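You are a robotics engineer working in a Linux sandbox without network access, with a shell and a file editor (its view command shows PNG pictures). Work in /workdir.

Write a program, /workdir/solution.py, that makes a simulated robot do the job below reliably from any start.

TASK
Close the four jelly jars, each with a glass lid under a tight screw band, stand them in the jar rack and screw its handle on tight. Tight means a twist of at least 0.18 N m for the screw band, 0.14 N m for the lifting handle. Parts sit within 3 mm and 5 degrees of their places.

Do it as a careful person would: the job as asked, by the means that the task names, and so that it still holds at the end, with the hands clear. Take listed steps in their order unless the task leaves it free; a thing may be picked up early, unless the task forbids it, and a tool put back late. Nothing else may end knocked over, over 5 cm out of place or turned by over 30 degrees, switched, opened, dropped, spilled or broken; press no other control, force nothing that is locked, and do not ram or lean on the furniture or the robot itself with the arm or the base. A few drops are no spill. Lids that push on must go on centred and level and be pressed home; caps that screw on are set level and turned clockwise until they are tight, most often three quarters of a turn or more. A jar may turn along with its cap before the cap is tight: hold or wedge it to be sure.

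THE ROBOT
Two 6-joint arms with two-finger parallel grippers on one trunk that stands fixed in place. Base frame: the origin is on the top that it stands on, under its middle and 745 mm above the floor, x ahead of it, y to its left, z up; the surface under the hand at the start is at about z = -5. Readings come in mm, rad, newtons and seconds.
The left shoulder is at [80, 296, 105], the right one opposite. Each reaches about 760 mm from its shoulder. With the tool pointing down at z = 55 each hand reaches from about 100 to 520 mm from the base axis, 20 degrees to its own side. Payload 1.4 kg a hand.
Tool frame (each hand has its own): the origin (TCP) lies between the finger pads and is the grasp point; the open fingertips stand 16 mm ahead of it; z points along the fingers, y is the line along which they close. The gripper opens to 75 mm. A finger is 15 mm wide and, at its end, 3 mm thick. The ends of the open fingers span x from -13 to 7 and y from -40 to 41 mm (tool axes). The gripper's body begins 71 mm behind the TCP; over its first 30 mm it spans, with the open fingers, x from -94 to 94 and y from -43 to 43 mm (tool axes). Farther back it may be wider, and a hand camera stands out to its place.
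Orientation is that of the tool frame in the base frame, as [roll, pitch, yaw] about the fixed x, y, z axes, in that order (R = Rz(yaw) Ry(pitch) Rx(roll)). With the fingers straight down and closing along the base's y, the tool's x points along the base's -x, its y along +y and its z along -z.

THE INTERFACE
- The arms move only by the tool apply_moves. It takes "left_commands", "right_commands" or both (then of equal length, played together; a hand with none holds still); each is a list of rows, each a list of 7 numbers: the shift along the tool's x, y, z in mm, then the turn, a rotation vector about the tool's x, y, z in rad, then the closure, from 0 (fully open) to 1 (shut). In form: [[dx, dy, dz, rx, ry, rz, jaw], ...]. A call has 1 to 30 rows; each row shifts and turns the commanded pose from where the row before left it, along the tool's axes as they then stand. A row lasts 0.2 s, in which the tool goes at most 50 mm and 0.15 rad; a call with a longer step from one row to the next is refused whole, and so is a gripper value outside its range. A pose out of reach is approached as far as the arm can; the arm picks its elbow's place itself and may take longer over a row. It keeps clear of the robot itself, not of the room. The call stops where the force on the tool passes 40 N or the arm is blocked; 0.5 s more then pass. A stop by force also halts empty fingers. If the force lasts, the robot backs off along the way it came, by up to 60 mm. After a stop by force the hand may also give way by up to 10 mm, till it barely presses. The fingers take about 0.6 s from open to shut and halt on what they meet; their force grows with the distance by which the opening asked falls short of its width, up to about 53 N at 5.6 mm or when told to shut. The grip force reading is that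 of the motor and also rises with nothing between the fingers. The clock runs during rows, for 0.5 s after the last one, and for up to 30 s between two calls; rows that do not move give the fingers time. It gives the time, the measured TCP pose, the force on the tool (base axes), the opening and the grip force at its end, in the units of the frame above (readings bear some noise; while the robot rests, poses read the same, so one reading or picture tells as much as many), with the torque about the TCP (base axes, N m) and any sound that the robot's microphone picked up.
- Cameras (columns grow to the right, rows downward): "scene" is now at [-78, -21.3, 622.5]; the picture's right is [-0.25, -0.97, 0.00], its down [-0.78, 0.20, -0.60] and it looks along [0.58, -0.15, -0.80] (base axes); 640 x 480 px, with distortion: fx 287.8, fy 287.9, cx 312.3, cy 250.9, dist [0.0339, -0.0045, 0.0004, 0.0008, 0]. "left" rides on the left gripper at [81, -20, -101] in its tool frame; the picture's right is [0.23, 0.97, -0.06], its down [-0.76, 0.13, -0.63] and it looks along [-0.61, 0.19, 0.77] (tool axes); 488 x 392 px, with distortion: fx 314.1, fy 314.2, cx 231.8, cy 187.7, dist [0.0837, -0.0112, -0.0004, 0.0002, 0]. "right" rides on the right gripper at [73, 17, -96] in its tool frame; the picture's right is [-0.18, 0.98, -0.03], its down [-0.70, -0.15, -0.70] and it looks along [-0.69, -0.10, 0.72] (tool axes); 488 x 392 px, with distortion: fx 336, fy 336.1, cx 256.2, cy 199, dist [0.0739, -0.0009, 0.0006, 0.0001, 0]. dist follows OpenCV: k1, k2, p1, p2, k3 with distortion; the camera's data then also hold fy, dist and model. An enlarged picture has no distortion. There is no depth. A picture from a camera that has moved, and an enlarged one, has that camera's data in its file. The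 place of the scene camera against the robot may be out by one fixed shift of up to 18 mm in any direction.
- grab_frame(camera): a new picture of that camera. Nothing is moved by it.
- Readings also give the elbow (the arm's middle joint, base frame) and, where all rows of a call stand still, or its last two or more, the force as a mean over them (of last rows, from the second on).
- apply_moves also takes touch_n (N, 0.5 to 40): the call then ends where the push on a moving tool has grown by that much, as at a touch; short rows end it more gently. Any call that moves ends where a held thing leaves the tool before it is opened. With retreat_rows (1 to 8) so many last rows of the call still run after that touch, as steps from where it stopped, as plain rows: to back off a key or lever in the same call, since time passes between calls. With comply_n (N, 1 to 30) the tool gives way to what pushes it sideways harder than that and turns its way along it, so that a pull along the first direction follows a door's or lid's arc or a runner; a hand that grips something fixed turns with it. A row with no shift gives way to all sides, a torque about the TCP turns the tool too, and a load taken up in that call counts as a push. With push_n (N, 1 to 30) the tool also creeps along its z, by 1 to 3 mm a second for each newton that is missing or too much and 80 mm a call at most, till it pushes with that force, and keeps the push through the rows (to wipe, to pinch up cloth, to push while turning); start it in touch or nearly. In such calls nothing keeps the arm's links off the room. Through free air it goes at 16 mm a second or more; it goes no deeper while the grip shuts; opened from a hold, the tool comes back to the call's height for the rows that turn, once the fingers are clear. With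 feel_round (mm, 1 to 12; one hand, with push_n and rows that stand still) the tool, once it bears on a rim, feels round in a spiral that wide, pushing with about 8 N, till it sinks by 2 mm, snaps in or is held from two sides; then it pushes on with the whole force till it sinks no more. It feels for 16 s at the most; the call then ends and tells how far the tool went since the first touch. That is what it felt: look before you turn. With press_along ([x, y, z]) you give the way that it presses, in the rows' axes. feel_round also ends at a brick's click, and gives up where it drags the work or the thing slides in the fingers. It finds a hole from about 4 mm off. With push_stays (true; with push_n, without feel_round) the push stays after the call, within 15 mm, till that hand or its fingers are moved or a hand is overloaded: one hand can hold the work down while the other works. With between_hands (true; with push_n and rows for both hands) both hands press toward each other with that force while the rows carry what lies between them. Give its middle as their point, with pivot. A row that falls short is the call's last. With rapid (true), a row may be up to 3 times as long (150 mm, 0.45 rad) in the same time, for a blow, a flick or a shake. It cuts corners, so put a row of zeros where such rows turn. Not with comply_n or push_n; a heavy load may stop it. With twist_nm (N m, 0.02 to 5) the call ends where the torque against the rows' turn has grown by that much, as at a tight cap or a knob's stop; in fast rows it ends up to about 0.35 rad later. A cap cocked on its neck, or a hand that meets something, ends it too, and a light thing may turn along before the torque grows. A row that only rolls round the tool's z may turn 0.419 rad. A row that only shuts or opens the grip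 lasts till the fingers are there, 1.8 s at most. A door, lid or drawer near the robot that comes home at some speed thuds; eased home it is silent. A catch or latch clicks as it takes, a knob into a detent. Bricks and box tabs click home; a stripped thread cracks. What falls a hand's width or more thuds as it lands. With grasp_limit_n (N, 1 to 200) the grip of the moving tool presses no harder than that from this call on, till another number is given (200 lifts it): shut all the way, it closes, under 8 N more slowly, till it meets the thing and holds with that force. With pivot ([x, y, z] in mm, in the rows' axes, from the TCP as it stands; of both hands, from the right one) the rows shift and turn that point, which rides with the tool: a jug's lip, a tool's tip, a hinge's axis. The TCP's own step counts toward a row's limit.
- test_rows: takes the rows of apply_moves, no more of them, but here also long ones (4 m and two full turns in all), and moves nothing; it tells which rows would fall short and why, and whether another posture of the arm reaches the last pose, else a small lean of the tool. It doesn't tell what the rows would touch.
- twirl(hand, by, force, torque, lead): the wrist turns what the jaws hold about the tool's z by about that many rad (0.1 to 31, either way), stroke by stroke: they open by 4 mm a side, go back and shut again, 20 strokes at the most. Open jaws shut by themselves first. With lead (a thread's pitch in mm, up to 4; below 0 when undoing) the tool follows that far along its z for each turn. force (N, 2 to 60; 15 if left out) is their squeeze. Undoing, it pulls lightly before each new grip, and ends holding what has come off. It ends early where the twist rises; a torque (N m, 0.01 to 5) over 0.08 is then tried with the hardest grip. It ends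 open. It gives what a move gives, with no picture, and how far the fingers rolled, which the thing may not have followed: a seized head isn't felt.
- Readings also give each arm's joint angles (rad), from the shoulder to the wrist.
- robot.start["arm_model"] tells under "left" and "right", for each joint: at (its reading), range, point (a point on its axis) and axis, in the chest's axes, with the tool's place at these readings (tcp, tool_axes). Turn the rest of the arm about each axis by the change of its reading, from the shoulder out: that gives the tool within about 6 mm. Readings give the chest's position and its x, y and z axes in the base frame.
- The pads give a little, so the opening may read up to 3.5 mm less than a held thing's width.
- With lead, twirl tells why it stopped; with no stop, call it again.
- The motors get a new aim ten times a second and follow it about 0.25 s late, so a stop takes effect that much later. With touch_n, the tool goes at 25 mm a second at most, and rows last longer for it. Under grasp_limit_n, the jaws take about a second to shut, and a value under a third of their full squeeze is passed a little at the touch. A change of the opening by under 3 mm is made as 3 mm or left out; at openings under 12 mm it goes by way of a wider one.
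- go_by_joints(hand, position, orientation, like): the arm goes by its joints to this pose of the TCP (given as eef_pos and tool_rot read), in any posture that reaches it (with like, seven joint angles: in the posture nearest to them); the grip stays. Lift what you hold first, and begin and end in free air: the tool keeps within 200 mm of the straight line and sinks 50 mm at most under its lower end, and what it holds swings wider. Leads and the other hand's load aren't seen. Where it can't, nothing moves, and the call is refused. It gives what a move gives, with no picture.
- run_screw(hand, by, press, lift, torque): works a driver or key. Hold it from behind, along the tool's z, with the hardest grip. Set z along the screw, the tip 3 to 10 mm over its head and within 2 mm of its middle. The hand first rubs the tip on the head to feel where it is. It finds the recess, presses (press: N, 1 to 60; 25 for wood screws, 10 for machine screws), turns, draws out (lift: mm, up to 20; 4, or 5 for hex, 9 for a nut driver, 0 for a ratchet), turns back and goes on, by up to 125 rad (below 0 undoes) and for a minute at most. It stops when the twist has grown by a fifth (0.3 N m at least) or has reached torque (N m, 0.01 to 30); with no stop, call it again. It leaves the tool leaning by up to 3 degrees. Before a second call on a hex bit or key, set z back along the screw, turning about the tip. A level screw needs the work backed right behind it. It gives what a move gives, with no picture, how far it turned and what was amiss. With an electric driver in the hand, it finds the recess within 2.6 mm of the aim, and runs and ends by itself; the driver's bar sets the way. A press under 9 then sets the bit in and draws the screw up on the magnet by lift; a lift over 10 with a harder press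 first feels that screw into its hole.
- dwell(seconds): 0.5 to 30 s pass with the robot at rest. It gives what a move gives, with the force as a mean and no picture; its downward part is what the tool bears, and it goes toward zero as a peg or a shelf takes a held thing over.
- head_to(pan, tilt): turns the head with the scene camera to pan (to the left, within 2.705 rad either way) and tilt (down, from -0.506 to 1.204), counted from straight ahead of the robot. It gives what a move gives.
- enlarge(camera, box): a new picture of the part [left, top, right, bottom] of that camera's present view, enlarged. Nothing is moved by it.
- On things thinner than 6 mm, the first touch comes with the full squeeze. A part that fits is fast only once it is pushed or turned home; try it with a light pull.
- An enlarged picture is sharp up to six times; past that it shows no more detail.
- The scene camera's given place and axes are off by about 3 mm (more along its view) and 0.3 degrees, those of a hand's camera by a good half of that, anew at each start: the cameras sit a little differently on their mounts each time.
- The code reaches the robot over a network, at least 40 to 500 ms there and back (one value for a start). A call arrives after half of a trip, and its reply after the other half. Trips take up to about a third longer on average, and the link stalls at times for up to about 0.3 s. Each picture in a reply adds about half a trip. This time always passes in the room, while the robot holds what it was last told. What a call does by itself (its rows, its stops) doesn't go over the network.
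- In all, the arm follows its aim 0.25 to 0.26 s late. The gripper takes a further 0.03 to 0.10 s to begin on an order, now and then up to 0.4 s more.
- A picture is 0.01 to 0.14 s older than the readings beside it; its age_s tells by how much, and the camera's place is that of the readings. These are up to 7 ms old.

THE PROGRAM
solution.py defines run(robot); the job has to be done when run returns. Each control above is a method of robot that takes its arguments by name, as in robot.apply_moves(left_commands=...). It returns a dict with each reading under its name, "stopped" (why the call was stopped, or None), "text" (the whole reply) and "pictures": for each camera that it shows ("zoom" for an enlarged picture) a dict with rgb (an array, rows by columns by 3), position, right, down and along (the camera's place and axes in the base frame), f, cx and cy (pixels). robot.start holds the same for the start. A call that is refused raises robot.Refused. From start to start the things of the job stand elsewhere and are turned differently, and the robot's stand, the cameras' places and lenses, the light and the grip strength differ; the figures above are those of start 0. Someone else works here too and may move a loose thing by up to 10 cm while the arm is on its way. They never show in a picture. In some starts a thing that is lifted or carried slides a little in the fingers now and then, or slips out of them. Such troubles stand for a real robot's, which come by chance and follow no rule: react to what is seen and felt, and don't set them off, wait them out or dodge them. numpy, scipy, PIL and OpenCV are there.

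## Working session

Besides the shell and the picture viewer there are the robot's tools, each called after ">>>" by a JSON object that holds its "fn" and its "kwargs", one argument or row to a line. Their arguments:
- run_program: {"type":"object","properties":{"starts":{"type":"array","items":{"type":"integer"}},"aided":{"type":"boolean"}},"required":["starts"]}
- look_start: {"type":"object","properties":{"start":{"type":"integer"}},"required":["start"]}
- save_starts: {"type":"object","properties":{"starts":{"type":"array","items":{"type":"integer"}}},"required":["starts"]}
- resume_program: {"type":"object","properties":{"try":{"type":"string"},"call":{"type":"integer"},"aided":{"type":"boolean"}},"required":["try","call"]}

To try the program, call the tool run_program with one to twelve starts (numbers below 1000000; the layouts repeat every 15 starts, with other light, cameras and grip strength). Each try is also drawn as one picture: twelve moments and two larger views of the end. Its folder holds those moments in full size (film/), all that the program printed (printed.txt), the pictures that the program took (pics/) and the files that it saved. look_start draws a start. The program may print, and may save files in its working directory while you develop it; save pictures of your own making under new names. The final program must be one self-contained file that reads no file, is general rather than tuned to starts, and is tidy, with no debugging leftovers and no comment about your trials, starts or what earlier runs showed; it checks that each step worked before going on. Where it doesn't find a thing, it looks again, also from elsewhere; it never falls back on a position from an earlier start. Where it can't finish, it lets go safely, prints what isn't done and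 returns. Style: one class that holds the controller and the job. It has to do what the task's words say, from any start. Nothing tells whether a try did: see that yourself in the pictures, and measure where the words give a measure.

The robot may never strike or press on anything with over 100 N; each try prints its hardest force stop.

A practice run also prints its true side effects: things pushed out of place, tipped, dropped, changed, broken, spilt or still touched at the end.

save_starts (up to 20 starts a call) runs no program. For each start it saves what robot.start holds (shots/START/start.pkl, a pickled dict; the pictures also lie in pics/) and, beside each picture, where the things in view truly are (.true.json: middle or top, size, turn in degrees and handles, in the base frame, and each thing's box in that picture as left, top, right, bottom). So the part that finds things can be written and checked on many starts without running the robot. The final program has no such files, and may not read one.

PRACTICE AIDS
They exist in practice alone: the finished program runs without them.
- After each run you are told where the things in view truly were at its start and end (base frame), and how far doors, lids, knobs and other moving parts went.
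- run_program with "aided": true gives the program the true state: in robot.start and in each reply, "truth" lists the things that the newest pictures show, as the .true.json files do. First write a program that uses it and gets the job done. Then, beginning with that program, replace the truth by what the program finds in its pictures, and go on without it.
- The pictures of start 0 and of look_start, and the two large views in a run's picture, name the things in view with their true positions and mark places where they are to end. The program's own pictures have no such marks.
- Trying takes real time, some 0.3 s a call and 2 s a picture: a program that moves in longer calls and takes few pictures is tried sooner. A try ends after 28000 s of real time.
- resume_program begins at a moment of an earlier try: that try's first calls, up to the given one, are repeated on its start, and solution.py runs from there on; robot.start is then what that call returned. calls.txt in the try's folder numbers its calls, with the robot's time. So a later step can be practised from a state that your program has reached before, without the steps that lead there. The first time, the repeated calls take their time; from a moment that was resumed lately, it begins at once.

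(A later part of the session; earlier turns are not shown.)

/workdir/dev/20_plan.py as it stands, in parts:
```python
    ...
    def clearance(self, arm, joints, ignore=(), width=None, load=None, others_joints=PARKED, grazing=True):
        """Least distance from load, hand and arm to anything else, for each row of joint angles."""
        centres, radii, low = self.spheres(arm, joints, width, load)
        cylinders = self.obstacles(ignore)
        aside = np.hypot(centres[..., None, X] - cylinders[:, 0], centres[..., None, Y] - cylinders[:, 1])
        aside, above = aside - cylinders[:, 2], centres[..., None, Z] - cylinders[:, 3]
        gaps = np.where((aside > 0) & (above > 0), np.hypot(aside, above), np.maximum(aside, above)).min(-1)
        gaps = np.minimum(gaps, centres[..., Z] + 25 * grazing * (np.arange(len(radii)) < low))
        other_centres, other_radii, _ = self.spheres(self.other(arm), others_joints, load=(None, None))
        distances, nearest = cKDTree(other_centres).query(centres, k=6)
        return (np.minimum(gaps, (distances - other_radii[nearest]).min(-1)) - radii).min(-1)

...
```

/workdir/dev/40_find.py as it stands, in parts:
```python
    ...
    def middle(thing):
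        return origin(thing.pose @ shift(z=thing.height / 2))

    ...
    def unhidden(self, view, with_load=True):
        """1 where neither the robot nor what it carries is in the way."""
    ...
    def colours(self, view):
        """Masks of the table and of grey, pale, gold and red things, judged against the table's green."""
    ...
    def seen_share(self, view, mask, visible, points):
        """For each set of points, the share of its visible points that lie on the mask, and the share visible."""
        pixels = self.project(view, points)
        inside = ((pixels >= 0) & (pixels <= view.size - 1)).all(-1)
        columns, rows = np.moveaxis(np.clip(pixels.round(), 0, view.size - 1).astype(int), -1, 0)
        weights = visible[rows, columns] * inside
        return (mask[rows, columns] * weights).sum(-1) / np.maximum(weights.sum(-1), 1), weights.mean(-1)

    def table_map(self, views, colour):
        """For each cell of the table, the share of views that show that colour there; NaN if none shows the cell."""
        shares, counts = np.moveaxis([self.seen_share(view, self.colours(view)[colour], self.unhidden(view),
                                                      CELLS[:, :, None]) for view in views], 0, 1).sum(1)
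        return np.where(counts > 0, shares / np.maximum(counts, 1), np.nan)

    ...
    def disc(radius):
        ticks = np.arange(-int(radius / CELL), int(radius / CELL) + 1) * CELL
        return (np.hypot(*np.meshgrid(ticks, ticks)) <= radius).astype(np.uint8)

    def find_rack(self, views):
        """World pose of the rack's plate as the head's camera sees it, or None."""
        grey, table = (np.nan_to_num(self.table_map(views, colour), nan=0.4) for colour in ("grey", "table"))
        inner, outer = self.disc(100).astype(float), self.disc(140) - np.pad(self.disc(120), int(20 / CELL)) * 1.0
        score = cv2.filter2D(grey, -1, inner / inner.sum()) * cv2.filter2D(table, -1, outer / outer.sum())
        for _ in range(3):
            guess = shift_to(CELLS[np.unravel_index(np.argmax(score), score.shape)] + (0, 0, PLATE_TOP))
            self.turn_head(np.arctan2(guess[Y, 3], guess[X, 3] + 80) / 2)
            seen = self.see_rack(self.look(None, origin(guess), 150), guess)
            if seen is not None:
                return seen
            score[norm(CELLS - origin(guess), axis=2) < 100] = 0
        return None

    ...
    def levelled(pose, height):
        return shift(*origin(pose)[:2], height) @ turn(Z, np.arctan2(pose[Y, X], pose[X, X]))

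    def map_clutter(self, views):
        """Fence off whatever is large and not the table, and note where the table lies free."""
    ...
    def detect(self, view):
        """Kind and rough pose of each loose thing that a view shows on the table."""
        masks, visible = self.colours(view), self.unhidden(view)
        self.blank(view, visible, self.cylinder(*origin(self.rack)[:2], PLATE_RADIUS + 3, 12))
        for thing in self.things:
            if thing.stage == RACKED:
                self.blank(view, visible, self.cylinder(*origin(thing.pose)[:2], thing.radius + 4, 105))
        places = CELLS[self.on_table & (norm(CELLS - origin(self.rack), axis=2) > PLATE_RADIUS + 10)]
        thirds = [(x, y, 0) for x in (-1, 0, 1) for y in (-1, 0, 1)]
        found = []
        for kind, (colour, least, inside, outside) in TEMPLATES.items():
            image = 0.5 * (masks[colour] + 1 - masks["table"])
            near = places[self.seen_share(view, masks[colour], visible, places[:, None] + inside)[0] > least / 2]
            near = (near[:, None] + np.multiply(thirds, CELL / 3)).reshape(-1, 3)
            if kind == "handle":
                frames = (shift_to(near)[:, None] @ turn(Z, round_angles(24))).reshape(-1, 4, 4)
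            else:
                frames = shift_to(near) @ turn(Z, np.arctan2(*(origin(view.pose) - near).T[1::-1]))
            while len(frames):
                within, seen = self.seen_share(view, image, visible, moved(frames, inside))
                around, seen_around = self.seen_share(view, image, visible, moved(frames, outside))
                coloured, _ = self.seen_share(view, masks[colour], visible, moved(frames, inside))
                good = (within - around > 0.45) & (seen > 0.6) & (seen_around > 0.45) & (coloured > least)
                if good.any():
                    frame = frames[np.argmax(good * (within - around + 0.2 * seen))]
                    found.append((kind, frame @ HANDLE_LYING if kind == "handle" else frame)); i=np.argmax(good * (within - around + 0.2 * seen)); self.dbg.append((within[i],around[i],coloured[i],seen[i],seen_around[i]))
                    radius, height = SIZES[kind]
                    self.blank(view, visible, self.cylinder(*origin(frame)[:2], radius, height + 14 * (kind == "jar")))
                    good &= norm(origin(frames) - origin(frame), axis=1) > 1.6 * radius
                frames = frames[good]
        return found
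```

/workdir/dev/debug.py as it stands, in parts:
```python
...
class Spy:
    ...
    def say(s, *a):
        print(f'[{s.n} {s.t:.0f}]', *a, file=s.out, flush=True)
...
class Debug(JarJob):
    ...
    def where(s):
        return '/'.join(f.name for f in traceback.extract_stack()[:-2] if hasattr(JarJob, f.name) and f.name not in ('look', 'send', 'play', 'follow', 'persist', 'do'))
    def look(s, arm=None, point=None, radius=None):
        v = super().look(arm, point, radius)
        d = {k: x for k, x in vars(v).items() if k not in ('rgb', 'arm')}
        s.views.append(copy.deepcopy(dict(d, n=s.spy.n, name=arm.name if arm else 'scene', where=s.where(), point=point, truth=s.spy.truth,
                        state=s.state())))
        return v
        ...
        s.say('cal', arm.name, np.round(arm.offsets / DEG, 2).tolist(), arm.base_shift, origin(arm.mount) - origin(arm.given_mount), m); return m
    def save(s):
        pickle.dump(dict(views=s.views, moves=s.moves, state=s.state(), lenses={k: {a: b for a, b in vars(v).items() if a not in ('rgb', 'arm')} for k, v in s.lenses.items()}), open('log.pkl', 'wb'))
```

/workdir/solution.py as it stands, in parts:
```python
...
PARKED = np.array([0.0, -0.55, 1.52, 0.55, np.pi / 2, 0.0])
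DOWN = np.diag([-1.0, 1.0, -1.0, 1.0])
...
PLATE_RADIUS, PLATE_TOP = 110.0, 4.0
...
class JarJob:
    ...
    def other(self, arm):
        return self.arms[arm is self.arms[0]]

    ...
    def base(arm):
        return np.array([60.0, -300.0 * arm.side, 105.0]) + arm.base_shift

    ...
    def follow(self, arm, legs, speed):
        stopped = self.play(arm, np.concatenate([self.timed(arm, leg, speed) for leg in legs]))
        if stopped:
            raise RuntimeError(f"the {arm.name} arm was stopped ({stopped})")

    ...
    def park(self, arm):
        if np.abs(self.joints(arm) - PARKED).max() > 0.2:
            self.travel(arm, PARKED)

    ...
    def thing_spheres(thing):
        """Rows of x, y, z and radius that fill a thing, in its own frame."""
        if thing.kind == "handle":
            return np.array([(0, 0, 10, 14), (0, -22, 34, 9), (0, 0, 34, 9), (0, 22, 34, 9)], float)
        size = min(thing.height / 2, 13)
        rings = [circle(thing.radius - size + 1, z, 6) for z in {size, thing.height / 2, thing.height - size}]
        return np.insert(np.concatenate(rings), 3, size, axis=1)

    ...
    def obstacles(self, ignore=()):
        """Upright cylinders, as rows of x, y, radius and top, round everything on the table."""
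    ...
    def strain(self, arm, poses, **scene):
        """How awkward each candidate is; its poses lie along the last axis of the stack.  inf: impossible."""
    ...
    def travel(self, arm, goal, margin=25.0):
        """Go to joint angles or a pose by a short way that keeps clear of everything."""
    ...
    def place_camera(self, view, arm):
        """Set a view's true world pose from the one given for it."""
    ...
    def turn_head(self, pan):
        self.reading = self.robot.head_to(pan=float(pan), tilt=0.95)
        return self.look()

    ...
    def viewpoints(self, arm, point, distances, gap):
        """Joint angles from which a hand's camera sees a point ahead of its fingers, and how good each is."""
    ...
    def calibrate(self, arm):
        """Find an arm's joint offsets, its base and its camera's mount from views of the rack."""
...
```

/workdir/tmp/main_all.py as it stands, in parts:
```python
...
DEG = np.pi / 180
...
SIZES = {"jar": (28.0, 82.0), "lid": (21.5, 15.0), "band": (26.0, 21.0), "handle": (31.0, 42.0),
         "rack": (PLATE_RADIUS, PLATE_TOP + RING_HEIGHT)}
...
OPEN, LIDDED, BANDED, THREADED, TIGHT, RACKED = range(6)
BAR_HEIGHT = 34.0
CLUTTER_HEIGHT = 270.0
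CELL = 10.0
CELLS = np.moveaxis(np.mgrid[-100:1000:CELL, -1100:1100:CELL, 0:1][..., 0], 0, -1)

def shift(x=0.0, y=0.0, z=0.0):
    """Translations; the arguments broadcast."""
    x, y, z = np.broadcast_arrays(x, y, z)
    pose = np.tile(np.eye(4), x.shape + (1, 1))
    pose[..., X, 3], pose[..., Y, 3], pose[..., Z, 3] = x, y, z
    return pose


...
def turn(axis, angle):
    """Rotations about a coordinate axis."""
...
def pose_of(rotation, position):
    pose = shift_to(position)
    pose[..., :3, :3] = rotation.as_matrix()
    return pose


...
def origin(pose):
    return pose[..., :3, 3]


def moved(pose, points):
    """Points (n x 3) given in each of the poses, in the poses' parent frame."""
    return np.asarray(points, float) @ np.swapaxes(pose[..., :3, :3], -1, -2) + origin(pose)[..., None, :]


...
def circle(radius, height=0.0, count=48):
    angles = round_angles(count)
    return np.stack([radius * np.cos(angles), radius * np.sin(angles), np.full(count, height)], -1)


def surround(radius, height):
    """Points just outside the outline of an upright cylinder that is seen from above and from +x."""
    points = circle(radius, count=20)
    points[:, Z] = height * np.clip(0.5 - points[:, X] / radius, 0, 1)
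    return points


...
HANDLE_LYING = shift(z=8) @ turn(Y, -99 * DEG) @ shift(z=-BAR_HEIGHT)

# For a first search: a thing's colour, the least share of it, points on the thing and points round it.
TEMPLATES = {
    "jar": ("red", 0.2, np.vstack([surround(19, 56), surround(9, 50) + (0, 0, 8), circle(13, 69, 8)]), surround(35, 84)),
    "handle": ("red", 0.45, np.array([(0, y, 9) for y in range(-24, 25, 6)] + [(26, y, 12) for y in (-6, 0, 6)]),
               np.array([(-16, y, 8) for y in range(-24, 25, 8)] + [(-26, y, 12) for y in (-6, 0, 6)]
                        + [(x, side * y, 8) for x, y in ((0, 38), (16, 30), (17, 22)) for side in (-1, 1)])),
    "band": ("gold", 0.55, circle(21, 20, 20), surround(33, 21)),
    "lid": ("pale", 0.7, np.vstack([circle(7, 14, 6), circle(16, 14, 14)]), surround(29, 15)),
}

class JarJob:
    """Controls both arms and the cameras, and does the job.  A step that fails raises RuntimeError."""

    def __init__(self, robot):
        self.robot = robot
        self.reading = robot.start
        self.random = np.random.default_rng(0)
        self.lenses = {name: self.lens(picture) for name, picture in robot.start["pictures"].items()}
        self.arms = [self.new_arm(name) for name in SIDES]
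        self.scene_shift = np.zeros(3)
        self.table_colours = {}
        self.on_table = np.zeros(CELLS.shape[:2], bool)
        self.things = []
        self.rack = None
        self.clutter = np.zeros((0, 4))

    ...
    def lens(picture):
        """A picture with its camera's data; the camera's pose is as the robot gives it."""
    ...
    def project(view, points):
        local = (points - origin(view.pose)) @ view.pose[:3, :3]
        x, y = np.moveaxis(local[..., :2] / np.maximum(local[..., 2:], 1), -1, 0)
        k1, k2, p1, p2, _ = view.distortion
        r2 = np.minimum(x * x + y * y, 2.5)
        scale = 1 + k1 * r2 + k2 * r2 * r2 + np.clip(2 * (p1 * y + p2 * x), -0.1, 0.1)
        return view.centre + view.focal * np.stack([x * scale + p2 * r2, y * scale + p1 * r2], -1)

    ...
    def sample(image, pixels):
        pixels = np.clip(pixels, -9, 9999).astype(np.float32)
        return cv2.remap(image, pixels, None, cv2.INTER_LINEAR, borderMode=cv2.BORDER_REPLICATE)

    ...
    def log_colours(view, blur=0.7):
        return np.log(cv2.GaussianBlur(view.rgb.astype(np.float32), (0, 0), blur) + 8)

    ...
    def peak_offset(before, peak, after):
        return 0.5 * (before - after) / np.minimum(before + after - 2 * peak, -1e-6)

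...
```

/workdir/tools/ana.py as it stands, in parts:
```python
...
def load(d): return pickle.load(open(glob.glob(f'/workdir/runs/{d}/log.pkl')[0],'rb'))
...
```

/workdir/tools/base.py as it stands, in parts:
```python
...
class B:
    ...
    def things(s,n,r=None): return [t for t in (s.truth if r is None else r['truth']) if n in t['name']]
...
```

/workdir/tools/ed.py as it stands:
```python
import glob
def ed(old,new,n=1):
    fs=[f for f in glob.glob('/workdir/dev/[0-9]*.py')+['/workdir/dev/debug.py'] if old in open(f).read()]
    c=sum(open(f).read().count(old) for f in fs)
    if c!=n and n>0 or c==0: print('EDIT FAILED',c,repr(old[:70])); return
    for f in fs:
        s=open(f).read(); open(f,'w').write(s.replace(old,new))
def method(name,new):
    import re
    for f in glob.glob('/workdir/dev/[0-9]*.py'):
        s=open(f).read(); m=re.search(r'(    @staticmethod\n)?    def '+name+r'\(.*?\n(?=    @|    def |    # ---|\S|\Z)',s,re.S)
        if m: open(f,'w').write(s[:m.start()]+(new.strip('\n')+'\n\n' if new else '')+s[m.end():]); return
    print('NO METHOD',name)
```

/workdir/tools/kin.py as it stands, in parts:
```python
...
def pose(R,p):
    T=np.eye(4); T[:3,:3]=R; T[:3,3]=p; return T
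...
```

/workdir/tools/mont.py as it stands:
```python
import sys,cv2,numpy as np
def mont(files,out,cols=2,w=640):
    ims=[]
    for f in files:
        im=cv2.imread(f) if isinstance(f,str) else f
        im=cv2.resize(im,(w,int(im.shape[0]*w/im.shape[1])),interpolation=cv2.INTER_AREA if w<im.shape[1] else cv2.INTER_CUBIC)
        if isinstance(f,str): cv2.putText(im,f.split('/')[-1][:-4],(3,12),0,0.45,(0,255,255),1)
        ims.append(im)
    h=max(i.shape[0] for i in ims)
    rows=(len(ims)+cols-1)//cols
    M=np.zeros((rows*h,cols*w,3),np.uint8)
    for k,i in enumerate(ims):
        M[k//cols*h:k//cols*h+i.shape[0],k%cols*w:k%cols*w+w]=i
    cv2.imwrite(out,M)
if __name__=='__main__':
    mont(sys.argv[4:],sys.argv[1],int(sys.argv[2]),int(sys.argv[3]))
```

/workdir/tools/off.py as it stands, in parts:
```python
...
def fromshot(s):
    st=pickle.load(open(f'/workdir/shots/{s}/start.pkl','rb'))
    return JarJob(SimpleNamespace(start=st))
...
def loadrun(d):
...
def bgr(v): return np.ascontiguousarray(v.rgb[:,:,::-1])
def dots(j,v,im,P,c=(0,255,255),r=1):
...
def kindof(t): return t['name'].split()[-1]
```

```bash
cd /workdir && python - <<'E'
import sys; sys.path.insert(0,'tools')
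from ed import *
ed("; i=np.argmax(good * (within - around + 0.2 * seen)); self.dbg.append((within[i],around[i],coloured[i],seen[i],seen_around[i]))","")
ed("for kind, (colour, least, inside, outside) in TEMPLATES.items():","for kind, (colour, least, contrast, inside, outside) in TEMPLATES.items():")
ed("good = (within - around > 0.45) & (seen > 0.6) & (seen_around > 0.45) & (coloured > least)",
"""good = (within - around > contrast) & (coloured > least)
                good &= seen + seen_around > (1.75 if kind == "handle" else 1.35)""")
ed('"jar": ("red", 0.2, np.vstack([surround(19, 56), surround(9, 50) + (0, 0, 8), circle(13, 69, 8)]), surround(35, 84)),','"jar": ("red", 0.2, 0.66, np.vstack([surround(19, 56), surround(9, 50) + (0, 0, 8), circle(13, 69, 8)]),\n            surround(35, 84)),')
ed('"red", 0.45, np','"red", 0.45, 0.68, np'); ed('"gold", 0.55, c','"gold", 0.55, 0.7, c'); ed('"pale", 0.7, np','"pale", 0.7, 0.82, np')
ed("the least share of it, points on the thing and points round it.","its least share, the least contrast, points on the thing and round it.")
ed("gaps = np.minimum(gaps, centres[..., Z] + 25","gaps = np.minimum(gaps, centres[..., Z] - self.unseen_height + 25")
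ed("        self.rack = None\n","        self.unseen_height = SIZES[\"jar\"][1]\n        self.rack = None\n")
ed('''class JarJob:''','''def rims(*sizes):
    """Points on circles round the z axis, each given by radius and height."""
    return np.vstack([circle(radius, height, 72) for radius, height in sizes])


# For measuring: convex bodies whose outlines show as edges, each with the mix of log colours that falls
# across its outline (None: any change of colour).
REDNESS, GOLDNESS = (1.0, -1.0, 0.0), (0.8, 0.0, -0.8)
EDGES = {
    "jar": [(rims((25.7, 5), (25.7, 54), (18.6, 66)), REDNESS), (rims((18.6, 69.5)), None),
            (rims((26.5, 0), (28, 2), (28, 55)), None)],
    "lid": [(rims((21.4, 6), (21.4, 13), (19.5, 15)), None), (rims((19.5, 15)), None)],
    "band": [(rims((25.3, 0), (25.3, 19.5), (24, 21)), GOLDNESS), (rims((16.26, 21)), None)],
    "handle": [(moved(shift(z=BAR_HEIGHT) @ turn(X, np.pi / 2), rims((6, -30), (8, -28), (8, 28), (6, 30))), REDNESS),
               (rims((12, 0), (12, 14)), None)],
}


class JarJob:''')
E
cat > dev/45_fit.py <<'E'
    # ---------------------------------------------------------------- measuring things

    def outlines(self, view, visible, edges, pose):
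        """Visible points on a model's outlines: in its own frame, their outward normals, and their colour mixes."""
        points, normals, mixes = [], [], []
        for body, mix in edges:
            pixels = self.project(view, moved(pose, body))
            corners = cv2.convexHull(pixels.astype(np.float32), returnPoints=False)[:, 0]
            corners = np.append(corners, corners[0])
            sides = np.diff(pixels[corners], axis=0)
            run = np.concatenate([[0], np.cumsum(norm(sides, axis=1))])
            stations = np.linspace(0, run[-1], 72, endpoint=False)
            points.append(np.transpose([np.interp(stations, run, column) for column in body[corners].T]))
            normals.append(sides[np.searchsorted(run, stations, "right") - 1, ::-1] * (1, -1))
            mixes.append(np.tile(mix or (0, 0, 0), (len(stations), 1)))
        points, normals, mixes = np.vstack(points), np.vstack(normals), np.vstack(mixes)
        shown = self.seen_share(view, visible, visible, moved(pose, points)[:, None])[1] > 0
        return points[shown], normals[shown] / norm(normals[shown], axis=1, keepdims=True), mixes[shown]

    def edge_strength(self, image, pixels, across, mixes):
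        """How much the colour changes at pixels (points x trials x 2), over the step across of each point."""
        change = self.sample(image, pixels - across[:, None]) - self.sample(image, pixels + across[:, None])
        light = change.mean(-1, keepdims=True)
        plain = norm(change - 0.65 * light, axis=-1)
        return np.where(mixes.any(1)[:, None], np.maximum((change * mixes[:, None]).sum(-1), 0) / 2, plain)

    def fit(self, view, edges, guess, spreads, reach, visible):
        """Fit a model's edges to a view.  The guess may be off by reach across the view; spreads are its likely
        errors along and about its own axes.  Returns the pose and the share of the edges that were found."""
        per_mm = view.focal[0] / max(moved(inv(view.pose) @ guess, edges[0][0])[:, Z].mean(), 30)
        points, normals, mixes = self.outlines(view, visible, edges, guess)
        if len(points) < 25:
            return guess, 0.0
        trials = np.mgrid[-reach:reach + 1, -reach:reach + 1].reshape(2, -1).T
        pixels = self.project(view, moved(guess, points))
        strength = self.edge_strength(self.log_colours(view, 0.5 * per_mm), pixels[:, None] + trials * per_mm,
                                      normals * 0.7 * per_mm, mixes)
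        targets = pixels + trials[np.argmax((strength / (strength + 0.08)).mean(0))] * per_mm
        image, values, sharp = self.log_colours(view, max(0.1 * per_mm, 0.7)), np.zeros(6), slice(None)

        def pose_at(values):
            change = values * spreads
            return guess @ pose_of(Rotation.from_rotvec(change[3:] * DEG), change[:3])

        def misses(values):
            return ((self.project(view, moved(pose_at(values), points)) - targets) * normals).sum(1)[sharp] / per_mm

        for window in (2.5, 1.8, 1.2, 0.8, 0.6, 0.6):
            values = least_squares(lambda v: np.append(np.tanh(misses(v) / (0.6 * window)) * 1.5 * window + 0.1 * misses(v), v), values).x
            points, normals, mixes = self.outlines(view, visible, edges, pose_at(values))
            if len(points) < 25:
                return guess, 0.0
            offsets, rows = np.linspace(-2, 2, 41) * window, np.arange(len(points))
            pixels = self.project(view, moved(pose_at(values), points))
            strength = self.edge_strength(image, pixels[:, None] + normals[:, None] * offsets[:, None] * per_mm,
                                          normals * max(0.2 * per_mm, 1), mixes)
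            peaks = (strength[:, 1:-1] >= strength[:, :-2]) & (strength[:, 1:-1] >= strength[:, 2:])
            best = 1 + np.argmax(peaks * (np.sqrt(strength) * np.exp(-0.5 * (offsets / window) ** 2))[:, 1:-1], axis=1)
            sharp = (strength[rows, best] > 0.035) & peaks[rows, best - 1]
            found = offsets[best] + 0.1 * window * self.peak_offset(*(strength[rows, best + k] for k in (-1, 0, 1)))
            targets = pixels + normals * found[:, None] * per_mm
        return pose_at(values), np.mean(sharp & (np.abs(found) < max(0.45, 1 / per_mm)))

E
cat > tmp/c.py <<'E'
import sys; sys.path.insert(0,'tools')
from off import *
V=pickle.load(open('tmp/views.pkl','rb')); j=fromshot(4)
T=[t for v in loadrun('013*')['views'] for t in v['truth']]
ims=[]
for tag,p,C in V:
    k=dict(jar='jar',jartop='jar',lid='lid',band='band',band2='band',handle='handle').get(tag)
    if not k: continue
    v=j.lens(p); v.pose=C; v.arm=None
    t=min([t for t in T if kindof(t)==k],key=lambda t:norm(j.project(v,np.array(t['centre']))-v.size/2))
    g=shift(t['centre'][0],t['centre'][1],-1); sp=[20,20,1,0,0,0]
    if k=='handle': g=g@turn(Z,(t['yaw']+90)*DEG)@shift(-13)@HANDLE_LYING; sp=[1,20,20,10,0,0]
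    vis=np.ones(v.rgb.shape[:2],np.float32); t0=time.time()
    P,sc=j.fit(v,EDGES[k],shift(5,-4)@g,np.array(sp),12,vis)
    print(tag,origin(P)-origin(g),round(sc,2),round(time.time()-t0,2))
    im=cv2.resize(bgr(v),None,fx=2,fy=2); w=copy.copy(v); w.focal=v.focal*2; w.centre=v.centre*2+.5
    dots(j,w,im,moved(P,j.outlines(v,vis,EDGES[k],P)[0]),(255,0,0),2); ims.append((tag,im))
mont([[i for t,i in ims if t==k][0] for k in ('jar','jartop','lid','band2','handle')]+[[i for t,i in ims if t=='jartop'][1]],'tmp/m.png',3,660)
E
python tmp/c.py
```

```text
handle [ 5. -4.  0.] 0.0 0.0
jar [2.26 6.31 3.17] 0.57 0.25
jartop [-0.38 -0.08  0.75] 0.58 0.14
jar [0.77 3.24 1.31] 0.44 0.2
jartop [1.11 1.63 3.13] 0.5 0.18
jar [-0.03  1.1  -2.16] 0.55 0.17
jartop [0.64 0.9  0.41] 0.57 0.19
jar [-2.43 -2.31  1.44] 0.51 0.17
jartop [-0.05  4.5   0.2 ] 0.43 0.22
band [-1.37 -0.54  1.07] 0.86 0.15
band [-4.94  2.13  0.  ] 0.0 0.12
band [ 5. -4.  0.] 0.0 0.07
band [ 5. -4.  0.] 0.0 0.07
band [ 5. -4.  0.] 0.0 0.06
lid [-1.01 -1.01 -0.33] 0.9 0.11
lid [-1.04 -1.27 -0.36] 0.96 0.1
lid [-1.83 -3.05 -1.81] 0.75 0.1
lid [ 3.77 -5.41 -3.27] 0.66 0.12
lid [-1.68 -1.41 -0.49] 0.91 0.12
band2 [-1.23 -0.67  1.17] 0.88 0.15
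band2 [-0.72 -0.82  0.59] 0.95 0.12
band2 [-0.42 -0.52  0.3 ] 0.94 0.1
band2 [-1.69  0.82 -0.55] 0.98 0.1
band2 [-1.75  0.14  0.61] 0.89 0.12
```

View /workdir/tmp/m.png

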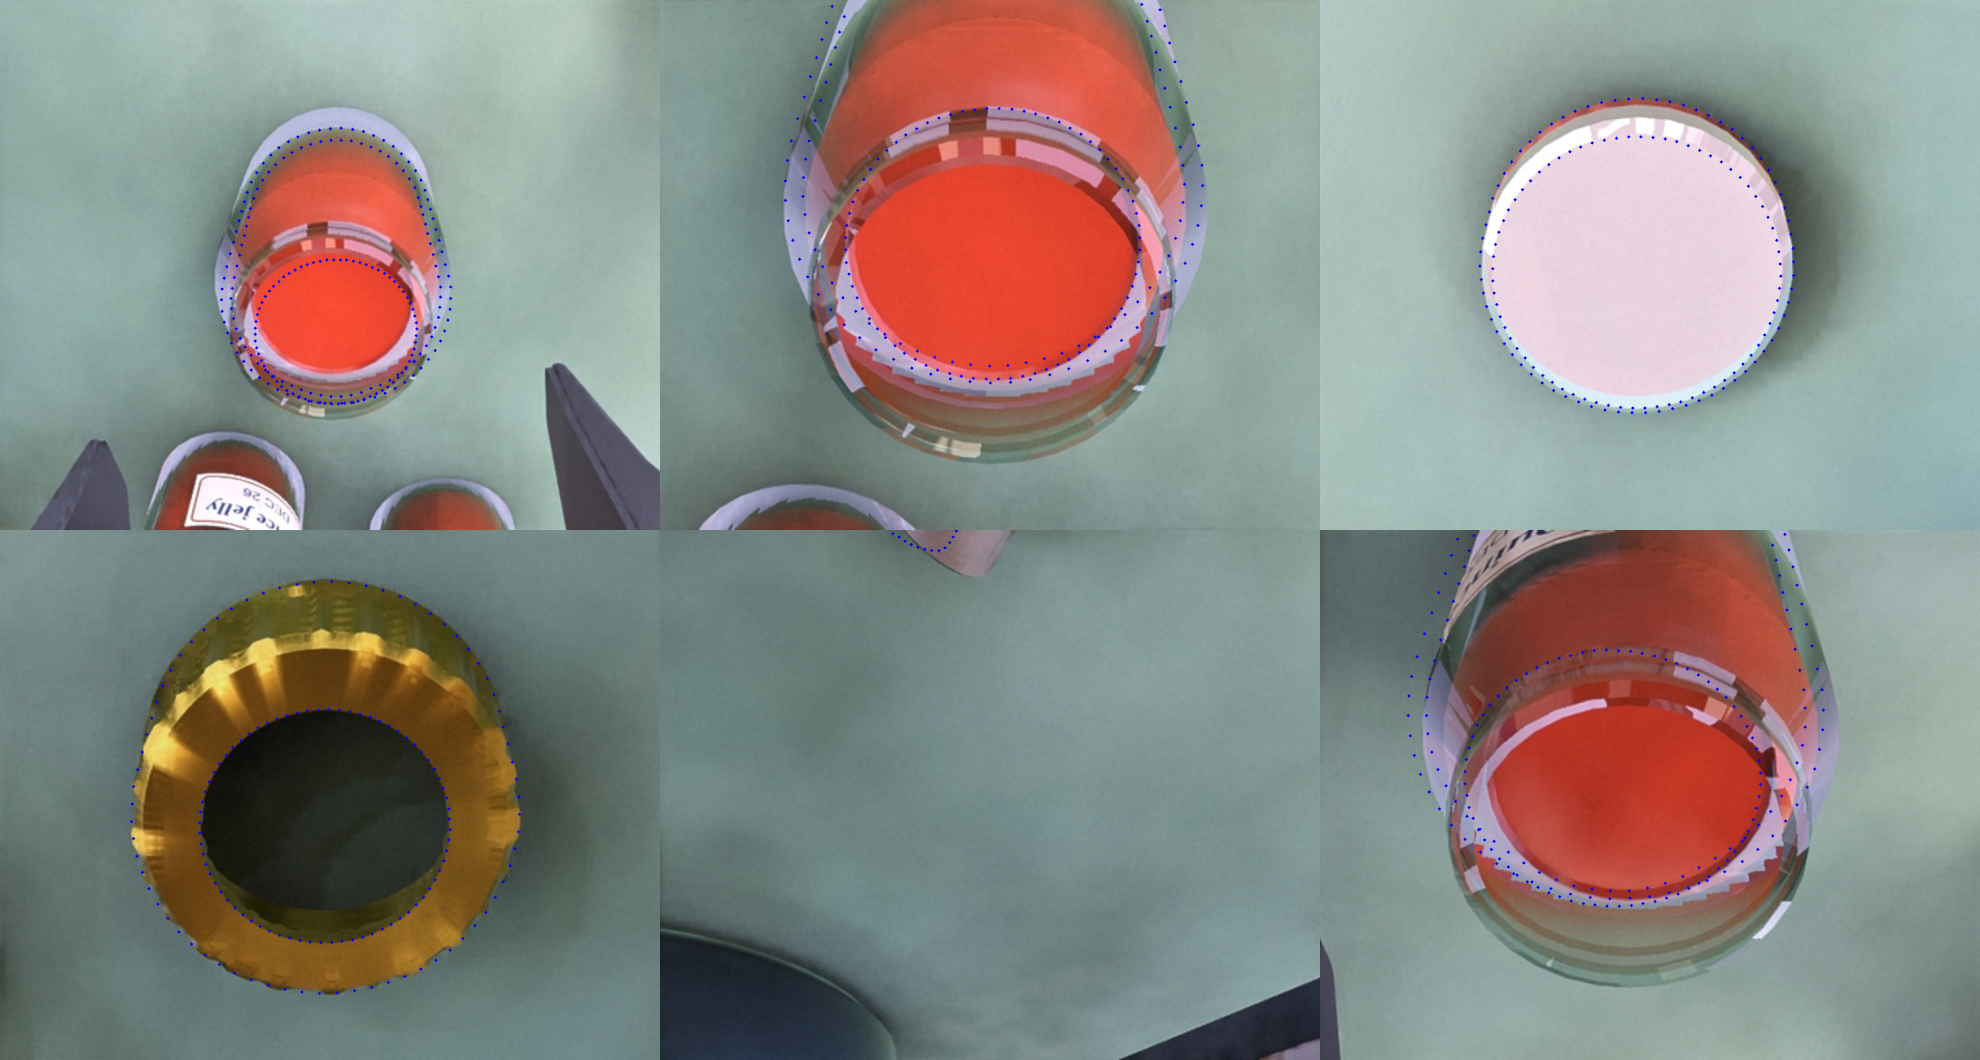

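```bash
cd /workdir && cat >> dev/40_find.py <<'E'
    def vacated(self, view, thing):
        """Whether a view shows bare table where a thing was."""
        points = moved(thing.pose, self.thing_spheres(thing)[:, :3] * (1.15, 1.15, 1))
        table, seen = self.seen_share(view, self.colours(view)["table"], self.unhidden(view), points)
        return seen > 0.6 and table > 0.45

    def loose(self, kind=None):
        """The things that stand by themselves on the table, as far as is known."""
        return [thing for thing in self.things if kind in (None, thing.kind) and thing.stage != RACKED
                and not any(thing is arm.load for arm in self.arms)]

    def at_hand(self, kind):
        return [thing for thing in self.loose(kind) if not thing.lost]

    def take_stock(self, view):
        """Bring the list of things up to date with a view: some may be new, some may have been moved."""
        for thing in self.loose():
            thing.lost = thing.lost or self.vacated(view, thing)
        found = [SimpleNamespace(kind=kind, pose=pose, radius=SIZES[kind][0], height=SIZES[kind][1], stage=OPEN,
                                 lost=False, failures=0) for kind, pose in self.detect(view)]

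        def apart(first, second):
            return norm((self.middle(first) - self.middle(second))[:2])

        for new in sorted(found, key=lambda new: min((apart(new, old) for old in self.loose(new.kind)), default=0)):
            if any(apart(new, old) < 36 for old in self.at_hand(new.kind)):
                continue
            lost = [old for old in self.loose(new.kind) if old.lost]
            if lost:
                old = min(lost, key=lambda old: apart(new, old))
                old.pose, old.lost = new.pose, False
            else:
                self.things.append(new)

    def search(self, found):
        """Look over the table till found() holds: with the head, then with the hands where it is hidden."""
        views = []
        for pan in HEAD_PANS:
            if found():
                return True
            for arm in self.arms:
                self.park(arm)
            views.append(self.turn_head(pan))
            self.take_stock(views[-1])
        reaches = np.array([norm((CELLS - self.base(arm))[..., :2], axis=2) for arm in self.arms])
        doubtful = self.on_table & (reaches.min(0) < 680) & ~(self.table_map(views, "table") > 0.3)
        self.unseen_height = SIZES["jar"][1] + 10
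        for _ in range(16):
            for x, y, radius, _ in self.obstacles([thing for thing in self.things if thing.lost]):
                doubtful &= norm(CELLS - (x, y, 0), axis=2) > radius
            room = cv2.filter2D(doubtful * 1.0, -1, self.disc(35) / self.disc(35).sum())
            if found() or room.max() < 0.15:
                break
            cell = np.unravel_index(np.argmax(room), room.shape)
            doubtful &= norm(CELLS - CELLS[cell], axis=2) > 50
            arm = self.arms[np.argmin(reaches[:, cell[0], cell[1]])]
            joints, merit = self.viewpoints(arm, CELLS[cell], (250, 480), 25)
            if len(joints):
                self.park(self.other(arm))
                self.travel(arm, joints[np.argmax(merit)])
                view = self.look(arm)
                self.take_stock(view)
                doubtful &= ~(self.table_map([view], "table") > 0.3)
        self.unseen_height = 0.0
        return found()

    def survey(self):
        """Fold the arms out of the way, find the rack, calibrate against it and find all the parts."""
        for arm in self.arms:
            start = self.joints(arm)
            raised = np.append(start[0], PARKED[1:])
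            self.follow(arm, [np.linspace(start, raised, 41), np.linspace(raised, PARKED, 41)], 0.88)
        for aside in (0, 0.25, -0.25):
            views = [self.turn_head(pan + aside) for pan in HEAD_PANS]
            seen = self.find_rack(views)
            if seen is not None:
                break
        else:
            raise RuntimeError("the rack is nowhere to be seen")
        self.scene_shift[Z] += PLATE_TOP - seen[Z, 3]
        self.rack = self.levelled(seen, PLATE_TOP)
        self.map_clutter([self.place_camera(view, None) for view in views])
        for view in views:
            self.take_stock(view)
        for arm in self.arms:
            self.calibrate(arm)
            self.park(arm)
        self.search(lambda: all(len(self.at_hand(kind)) >= count for kind, count in COUNTS.items()))
        self.unseen_height = 0.0

E
python - <<'E'
import sys; sys.path.insert(0,'tools')
from ed import *
ed("BAR_HEIGHT = 34.0\n",'BAR_HEIGHT = 34.0\nHEAD_PANS = (0.0, -0.65, 0.65)\nCOUNTS = {"jar": 4, "lid": 4, "band": 4, "handle": 1}\n')
ed("""            if seen is not None:
                sightings""","""            if seen is not None:
                self.colours(view)
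                sightings""")
ed("""    def vacated(self, view, thing):
        \"\"\"Whether a view shows bare table where a thing was.\"\"\"
        points = moved(thing.pose, self.thing_spheres(thing)[:, :3] * (1.15, 1.15, 1))
        table, seen = self.seen_share(view, self.colours(view)["table"], self.unhidden(view), points)
        return seen > 0.6 and table > 0.45

""","")
ed("""        for thing in self.loose():
            thing.lost = thing.lost or self.vacated(view, thing)
""","""        table, visible = self.colours(view)["table"], self.unhidden(view)
        for thing in self.loose():
            points = moved(thing.pose, self.thing_spheres(thing)[:, :3] * (1.15, 1.15, 1))
            bare, seen = self.seen_share(view, table, visible, points)
            thing.lost |= bool(seen > 0.6 and bare > 0.5)
""")
ed("    def save(s):","""    def take_stock(s, view):
        a = [(t.pose.copy(), t.lost) for t in s.things]; super().take_stock(view)
        ch = [(t.kind, s.middle(t)[:2], 'LOST' if t.lost else 'moved' if i < len(a) else 'new') for i, t in enumerate(s.things) if i >= len(a) or t.lost != a[i][1] or norm(t.pose - a[i][0]) > 1]
        if ch: s.say('stock', ' '.join(f'{k}{p}{w}' for k, p, w in ch))
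    def save(s):""")
E
cat > dev/x_run.py <<'E'
def run(robot):
    j=Debug(robot)
    try:
        j.survey()
        print({k:len(j.at_hand(k)) for k in COUNTS}, j.spy.t)
        for k,n in (('jar',2),('handle',1),('lid',1),('band',1)):
            a=j.arms[k in('lid','band')]
            for t in sorted(j.at_hand(k),key=lambda t:abs(norm((j.middle(t)-j.base(a))[:2])-280))[:n]:
                j.park(j.other(a)); m=j.middle(t); az=np.arctan2(*(m-j.base(a))[1::-1])
                for hd in (-1.2,0,1.2):
                    P=np.array([shift(m[0],m[1],115 if k=='jar' else 58)@turn(Z,az+hd+d)@turn(Y,-ti*DEG)@DOWN for d in(0,-.3,.3) for ti in (0,10,20,30)])
                    c=j.strain(a,P[:,None])+np.arange(12)*.05
                    if np.isfinite(c.min()):
                        j.travel(a,P[np.argmin(c)]); j.look(a,m,62 if k=='jar' else 48)
    except RuntimeError as e: print('ERR',e); j.say(traceback.format_exc())
    finally: j.save()
E
cat > tools/build.sh <<'E'
#!/bin/bash
# build.sh [run file]  : practice build with logging;  build.sh final : the real thing
cd /workdir
if [ "$1" = final ]; then cat dev/[0-9]*.py dev/final_run.py > solution.py; else cat dev/[0-9]*.py dev/debug.py dev/${1:-x_run}.py > solution.py; fi
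python -m py_compile solution.py
E
chmod +x tools/build.sh; tools/build.sh
```

```text
(no output)
```

>>> {"fn": "run_program", "kwargs": {
  "starts": [34,40],
  "aided": true
}}

```text
start 34: the program ran to its end; ended at 207 s after 87 calls; force stops 0; side effects: none; picture: runs/014_start34/film.png
truly, at the start (base frame, mm): jar rack middle [352.0, -196.0, 64.0], turned 81.0 degrees; quince jelly jar middle [167.0, 6.0, 40.0], turned 95.0 degrees; quince jelly jar middle [255.0, 80.0, 40.0], turned -70.0 degrees; glass lid middle [405.0, -698.0, 6.0], turned 39.0 degrees; quince jelly jar middle [194.0, 138.0, 40.0], turned 60.0 degrees; glass lid middle [197.0, -525.0, 6.0], turned -144.0 degrees; quince jelly jar middle [379.0, 42.0, 40.0], turned -95.0 degrees; screw band middle [267.0, -675.0, 9.0], turned -45.0 degrees; screw band middle [400.0, -504.0, 9.0], turned 6.0 degrees; screw band middle [423.0, -416.0, 9.0], turned -167.0 degrees; screw band middle [171.0, -607.0, 9.0], turned -3.0 degrees; lifting handle middle [313.0, 178.0, 9.0], turned -77.0 degrees; water bath pot middle [634.0, 276.0, 90.0], turned -112.0 degrees; leaflet middle [671.0, -186.0, 131.0], turned -82.0 degrees; copper preserving pan middle [682.0, -627.0, 52.0], turned -54.0 degrees
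truly, at the end (base frame, mm): jar rack middle [352.0, -196.0, 64.0], turned 81.0 degrees; quince jelly jar middle [167.0, 6.0, 40.0], turned 95.0 degrees; glass lid middle [145.0, -406.0, 6.0], turned 29.0 degrees; quince jelly jar middle [255.0, 80.0, 40.0], turned -70.0 degrees; glass lid middle [405.0, -698.0, 6.0], turned 39.0 degrees; quince jelly jar middle [194.0, 138.0, 40.0], turned 60.0 degrees; glass lid middle [197.0, -525.0, 6.0], turned -144.0 degrees; quince jelly jar middle [379.0, 42.0, 40.0], turned -95.0 degrees; screw band middle [267.0, -675.0, 9.0], turned -45.0 degrees; screw band middle [400.0, -504.0, 9.0], turned 6.0 degrees; screw band middle [423.0, -416.0, 9.0], turned -167.0 degrees; screw band middle [171.0, -607.0, 9.0], turned -3.0 degrees; lifting handle middle [313.0, 178.0, 9.0], turned -77.0 degrees
{'jar': 4, 'lid': 4, 'band': 4, 'handle': 1} 134.4

start 40: the program ran to its end; ended at 163 s after 75 calls; force stops 0; side effects: none; picture: runs/014_start40/film.png
truly, at the start (base frame, mm): jar rack middle [286.0, 326.0, 60.0], turned -118.0 degrees; quince jelly jar middle [152.0, 477.0, 36.0], turned 168.0 degrees; glass lid middle [327.0, -150.0, 2.0], turned -37.0 degrees; quince jelly jar middle [304.0, 588.0, 36.0], turned -77.0 degrees; glass lid middle [279.0, -194.0, 2.0], turned -170.0 degrees; quince jelly jar middle [376.0, 495.0, 36.0], turned -18.0 degrees; glass lid middle [381.0, -82.0, 2.0], turned -146.0 degrees; glass lid middle [273.0, 67.0, 2.0], turned -25.0 degrees; screw band middle [82.0, 107.0, 5.0], turned -106.0 degrees; screw band middle [470.0, 69.0, 5.0], turned -57.0 degrees; screw band middle [462.0, 224.0, 5.0], turned -20.0 degrees; screw band middle [386.0, 99.0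, 5.0], turned -85.0 degrees; lifting handle middle [186.0, 632.0, 6.0], turned 0.0 degrees; copper preserving pan middle [565.0, -167.0, 48.0], turned -52.0 degrees; leaflet middle [632.0, 255.0, 128.0], turned -86.0 degrees
truly, at the end (base frame, mm): jar rack middle [286.0, 326.0, 60.0], turned -118.0 degrees; quince jelly jar middle [152.0, 477.0, 36.0], turned 168.0 degrees; glass lid middle [327.0, -150.0, 2.0], turned -37.0 degrees; quince jelly jar middle [304.0, 588.0, 36.0], turned -77.0 degrees; quince jelly jar middle [376.0, 495.0, 36.0], turned -18.0 degrees; glass lid middle [381.0, -82.0, 2.0], turned -146.0 degrees; quince jelly jar middle [415.0, 624.0, 36.0], turned -33.0 degrees; glass lid middle [273.0, 67.0, 2.0], turned -25.0 degrees; screw band middle [82.0, 107.0, 5.0], turned -106.0 degrees; screw band middle [470.0, 69.0, 5.0], turned -57.0 degrees; screw band middle [462.0, 224.0, 5.0], turned -20.0 degrees; screw band middle [386.0, 99.0, 5.0], turned -85.0 degrees; lifting handle middle [186.0, 632.0, 6.0], turned 0.0 degrees
{'jar': 4, 'lid': 4, 'band': 4, 'handle': 1} 100.6
```

```bash
cd /workdir; cut -c1-220 runs/014_start34/log.txt; grep cal runs/014_start40/log.txt | sed -n '6,7p;13,14p'; cat > tmp/c.py <<'E'
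import sys; sys.path.insert(0,'tools')
from off import *
L=loadrun('014_start34'); t=0
for m in L['moves'][2:24]:
    print(m['n'],m['h'],m['rows'],round(m['t']-t,1),(m['q']-m['qc'])/DEG,origin(m['got'])-origin(m['cmd'])); t=m['t']
E
python tmp/c.py
```

```text
[11 17] stock jar[176.7  13.3]new jar[203.3 146.7]new jar[390.  50.]new jar[266.7  90. ]new handle[315.7 190. ]new band[ 406.7 -493.3]new band[ 426.7 -403.3]new lid[ 203.3 -516.7]new lid[ 250.  -416.7]new lid[ 413.3 -676
[11 17] stock band[ 276.7 -663.3]new band[ 176.7 -596.7]new
[13 24] cal left [-0.01, -0.1, -0.06, -0.8, 2.67, -0.27] [-0.5  3.2  0.7] [ 0. -0. -0.] [0.]
[16 33] cal left [0.16, -0.34, -0.08, -0.4, 2.81, -0.12] [ 0.1  1.7 -1.2] [ 0.9 -0.2  0.4] [0.4 0.5]
[18 36] cal left [0.13, -0.12, 0.93, -1.62, 2.84, -0.14] [-1.2  3.7  4.7] [ 1.1 -0.4  0.5] [0.7 1.7 1.6]
[20 39] cal left [0.05, 0.08, 0.46, -1.37, 2.77, -0.21] [-1.6  3.5  2.2] [ 2.1 -0.2 -1.2] [0.4 1.8 2.5 1.6]
[23 48] cal left [0.05, 0.08, 0.31, -1.23, 2.76, -0.22] [-1.3  3.4  1.2] [ 2.3 -0.2 -1.4] [0.6 1.9 2.5 1.4 0.9]
[25 54] cal left [0.02, 0.03, 0.4, -1.25, 2.76, -0.25] [-1.4  3.1  1.6] [ 2.  -0.3 -1.4] [0.7 1.9 2.5 1.8 1.2 2. ]
[27 58] cal left [0.02, 0.08, 0.36, -1.25, 2.77, -0.22] [-1.4  3.1  1.6] [ 2.2 -0.3 -1.6] [0.8 2.  2.3 1.8 1.1 2.4 2.2]
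[30 70] cal right [-0.13, 0.32, 0.13, 3.22, 0.64, 2.47] [17.7  4.6  0.9] [ 0.1 -0.1  0. ] [0.1]
[33 80] cal right [0.06, 0.31, 0.05, 3.4, 0.33, 2.61] [19.2  5.2  1.3] [0.7 1.  0.4] [1.1 0.9]
[35 86] cal right [0.18, -0.27, -0.21, 4.07, 0.29, 2.79] [21.9  5.1 -1.2] [-0.1  0.7  1.1] [2.4 1.7 2.4]
[37 90] cal right [-0.05, -0.38, -1.35, 5.32, 0.22, 2.48] [ 22.8   6.3 -10.8] [ 1.4  0.3 -2.6] [3.1 2.  3.1 3.3]
[39 97] cal right [0.06, -0.34, -1.36, 5.33, 0.24, 2.55] [ 23.1   5.9 -11. ] [ 1.6  0.2 -3. ] [2.9 1.9 3.4 3.1 0.9]
[41 104] cal right [-0.04, -0.27, -1.51, 5.39, 0.18, 2.48] [ 23.    5.8 -11.5] [ 1.5  0.2 -3.2] [3.2 2.3 3.1 3.4 1.2 2.9]
[44 114] cal right [0.19, -0.25, -1.02, 4.77, 0.14, 2.7] [22.2  4.1 -7.9] [ 1.2  0.4 -1.7] [4.6 1.9 2.4 4.6 2.4 3.  3.9]
[55 134] stock lid[ 146.7 -400. ]new
[24 50] cal left [-0.18, -0.35, -1.48, 1.22, -1.5, -2.85] [-4.1 -9.4 -4.1] [-0.   0.3 -1.6] [6.1 3.8 2.  2.5 2.  2.1]
[26 52] cal left [-0.14, -0.38, -1.43, 1.18, -1.53, -2.86] [-4.2 -9.2 -4. ] [-0.2  0.4 -1.7] [6.  3.4 2.3 2.7 2.1 2.4 2. ]
[41 93] cal right [-0.09, -0.12, 0.41, 0.76, 1.22, 0.91] [-5.9 -7.9  0.9] [-1.6  1.4 -0.1] [1.5 1.9 2.5 1.1 1.6 1.6]
[43 95] cal right [-0.03, -0.02, 0.12, 0.97, 1.26, 0.99] [-5.1 -7.5 -0.7] [-1.5  1.5 -1.4] [1.  3.  2.  1.5 1.8 1.8 3.2]
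12 left 24 23.8 [ 0.3  -0.83  1.32 -0.49  0.13  0.42] [-2.86  1.19  0.52]
14 left 30 7.3 [ 0.07 -0.52  0.62 -0.34  0.41 -0.15] [-0.15  0.86  0.67]
15 left 5 1.7 [ 0.12  0.11 -0.17  0.01  0.15 -0.27] [-0.44 -0.54 -0.4 ]
17 left 7 2.9 [-0.22  0.24  0.5  -0.63 -0.21 -0.18] [ 0.73  0.75 -3.08]
19 left 8 3.0 [ 0.11 -0.43  0.68 -0.42 -0.13  0.13] [-1.53  0.07  0.42]
21 left 30 7.5 [ 0.19 -0.14  0.45 -0.46  0.12  0.3 ] [-1.28 -0.11 -0.98]
22 left 7 2.1 [ 0.4  -0.18 -0.2   0.47  0.21  0.42] [-2.4  -0.66  1.3 ]
24 left 19 5.2 [ 0.1   0.08 -0.12  0.04  0.14 -0.06] [-0.14 -0.38 -0.19]
26 left 18 5.0 [ 0.05 -0.14  0.2   0.03  0.03 -0.08] [-0.76  0.36 -0.03]
28 left 23 5.8 [-0.18  0.    0.1  -0.11 -0.41 -0.26] [ 0.33 -0.08 -0.29]
29 right 25 5.9 [ 0.22 -0.4   0.47 -0.26 -0.08  0.15] [-1.5   0.37 -0.34]
31 right 30 7.4 [ 0.14 -0.05  0.18 -0.18  0.01 -0.18] [-0.37  0.5  -0.63]
32 right 7 2.2 [ 0.22  0.05 -0.19  0.09  0.06 -0.07] [-0.08  0.89  0.57]
34 right 23 6.1 [ 0.07  0.02 -0.06 -0.05 -0.05  0.22] [0.21 0.77 0.05]
36 right 15 4.4 [-0.24  0.01  0.24 -0.24 -0.19 -0.37] [ 0.22 -0.21 -1.25]
38 right 27 6.8 [ 0.28  0.18 -0.2  -0.03  0.31  0.25] [0.79 0.77 0.12]
40 right 29 7.2 [ 0.34  0.18 -0.36  0.06  0.27  0.02] [0.71 0.61 0.29]
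42 right 30 7.5 [-0.39  0.12  0.39 -0.42 -0.24 -0.13] [ 1.1  -0.07 -2.1 ]
43 right 5 1.8 [ 0.55 -0.34  0.4   0.13  0.46  0.34] [-1.22 -0.09 -1.79]
45 right 21 5.4 [ 0.15  0.04  0.25 -0.11  0.16 -0.49] [ 1.07 -0.07 -1.6 ]
52 right 20 11.7 [-0.08 -0.11  0.27 -0.63 -0.13 -0.1 ] [ 0.56 -0.81 -1.58]
54 right 12 3.7 [ 0.38  0.26 -0.16  0.31  0.12  0.56] [-0.    0.8   0.56]
```

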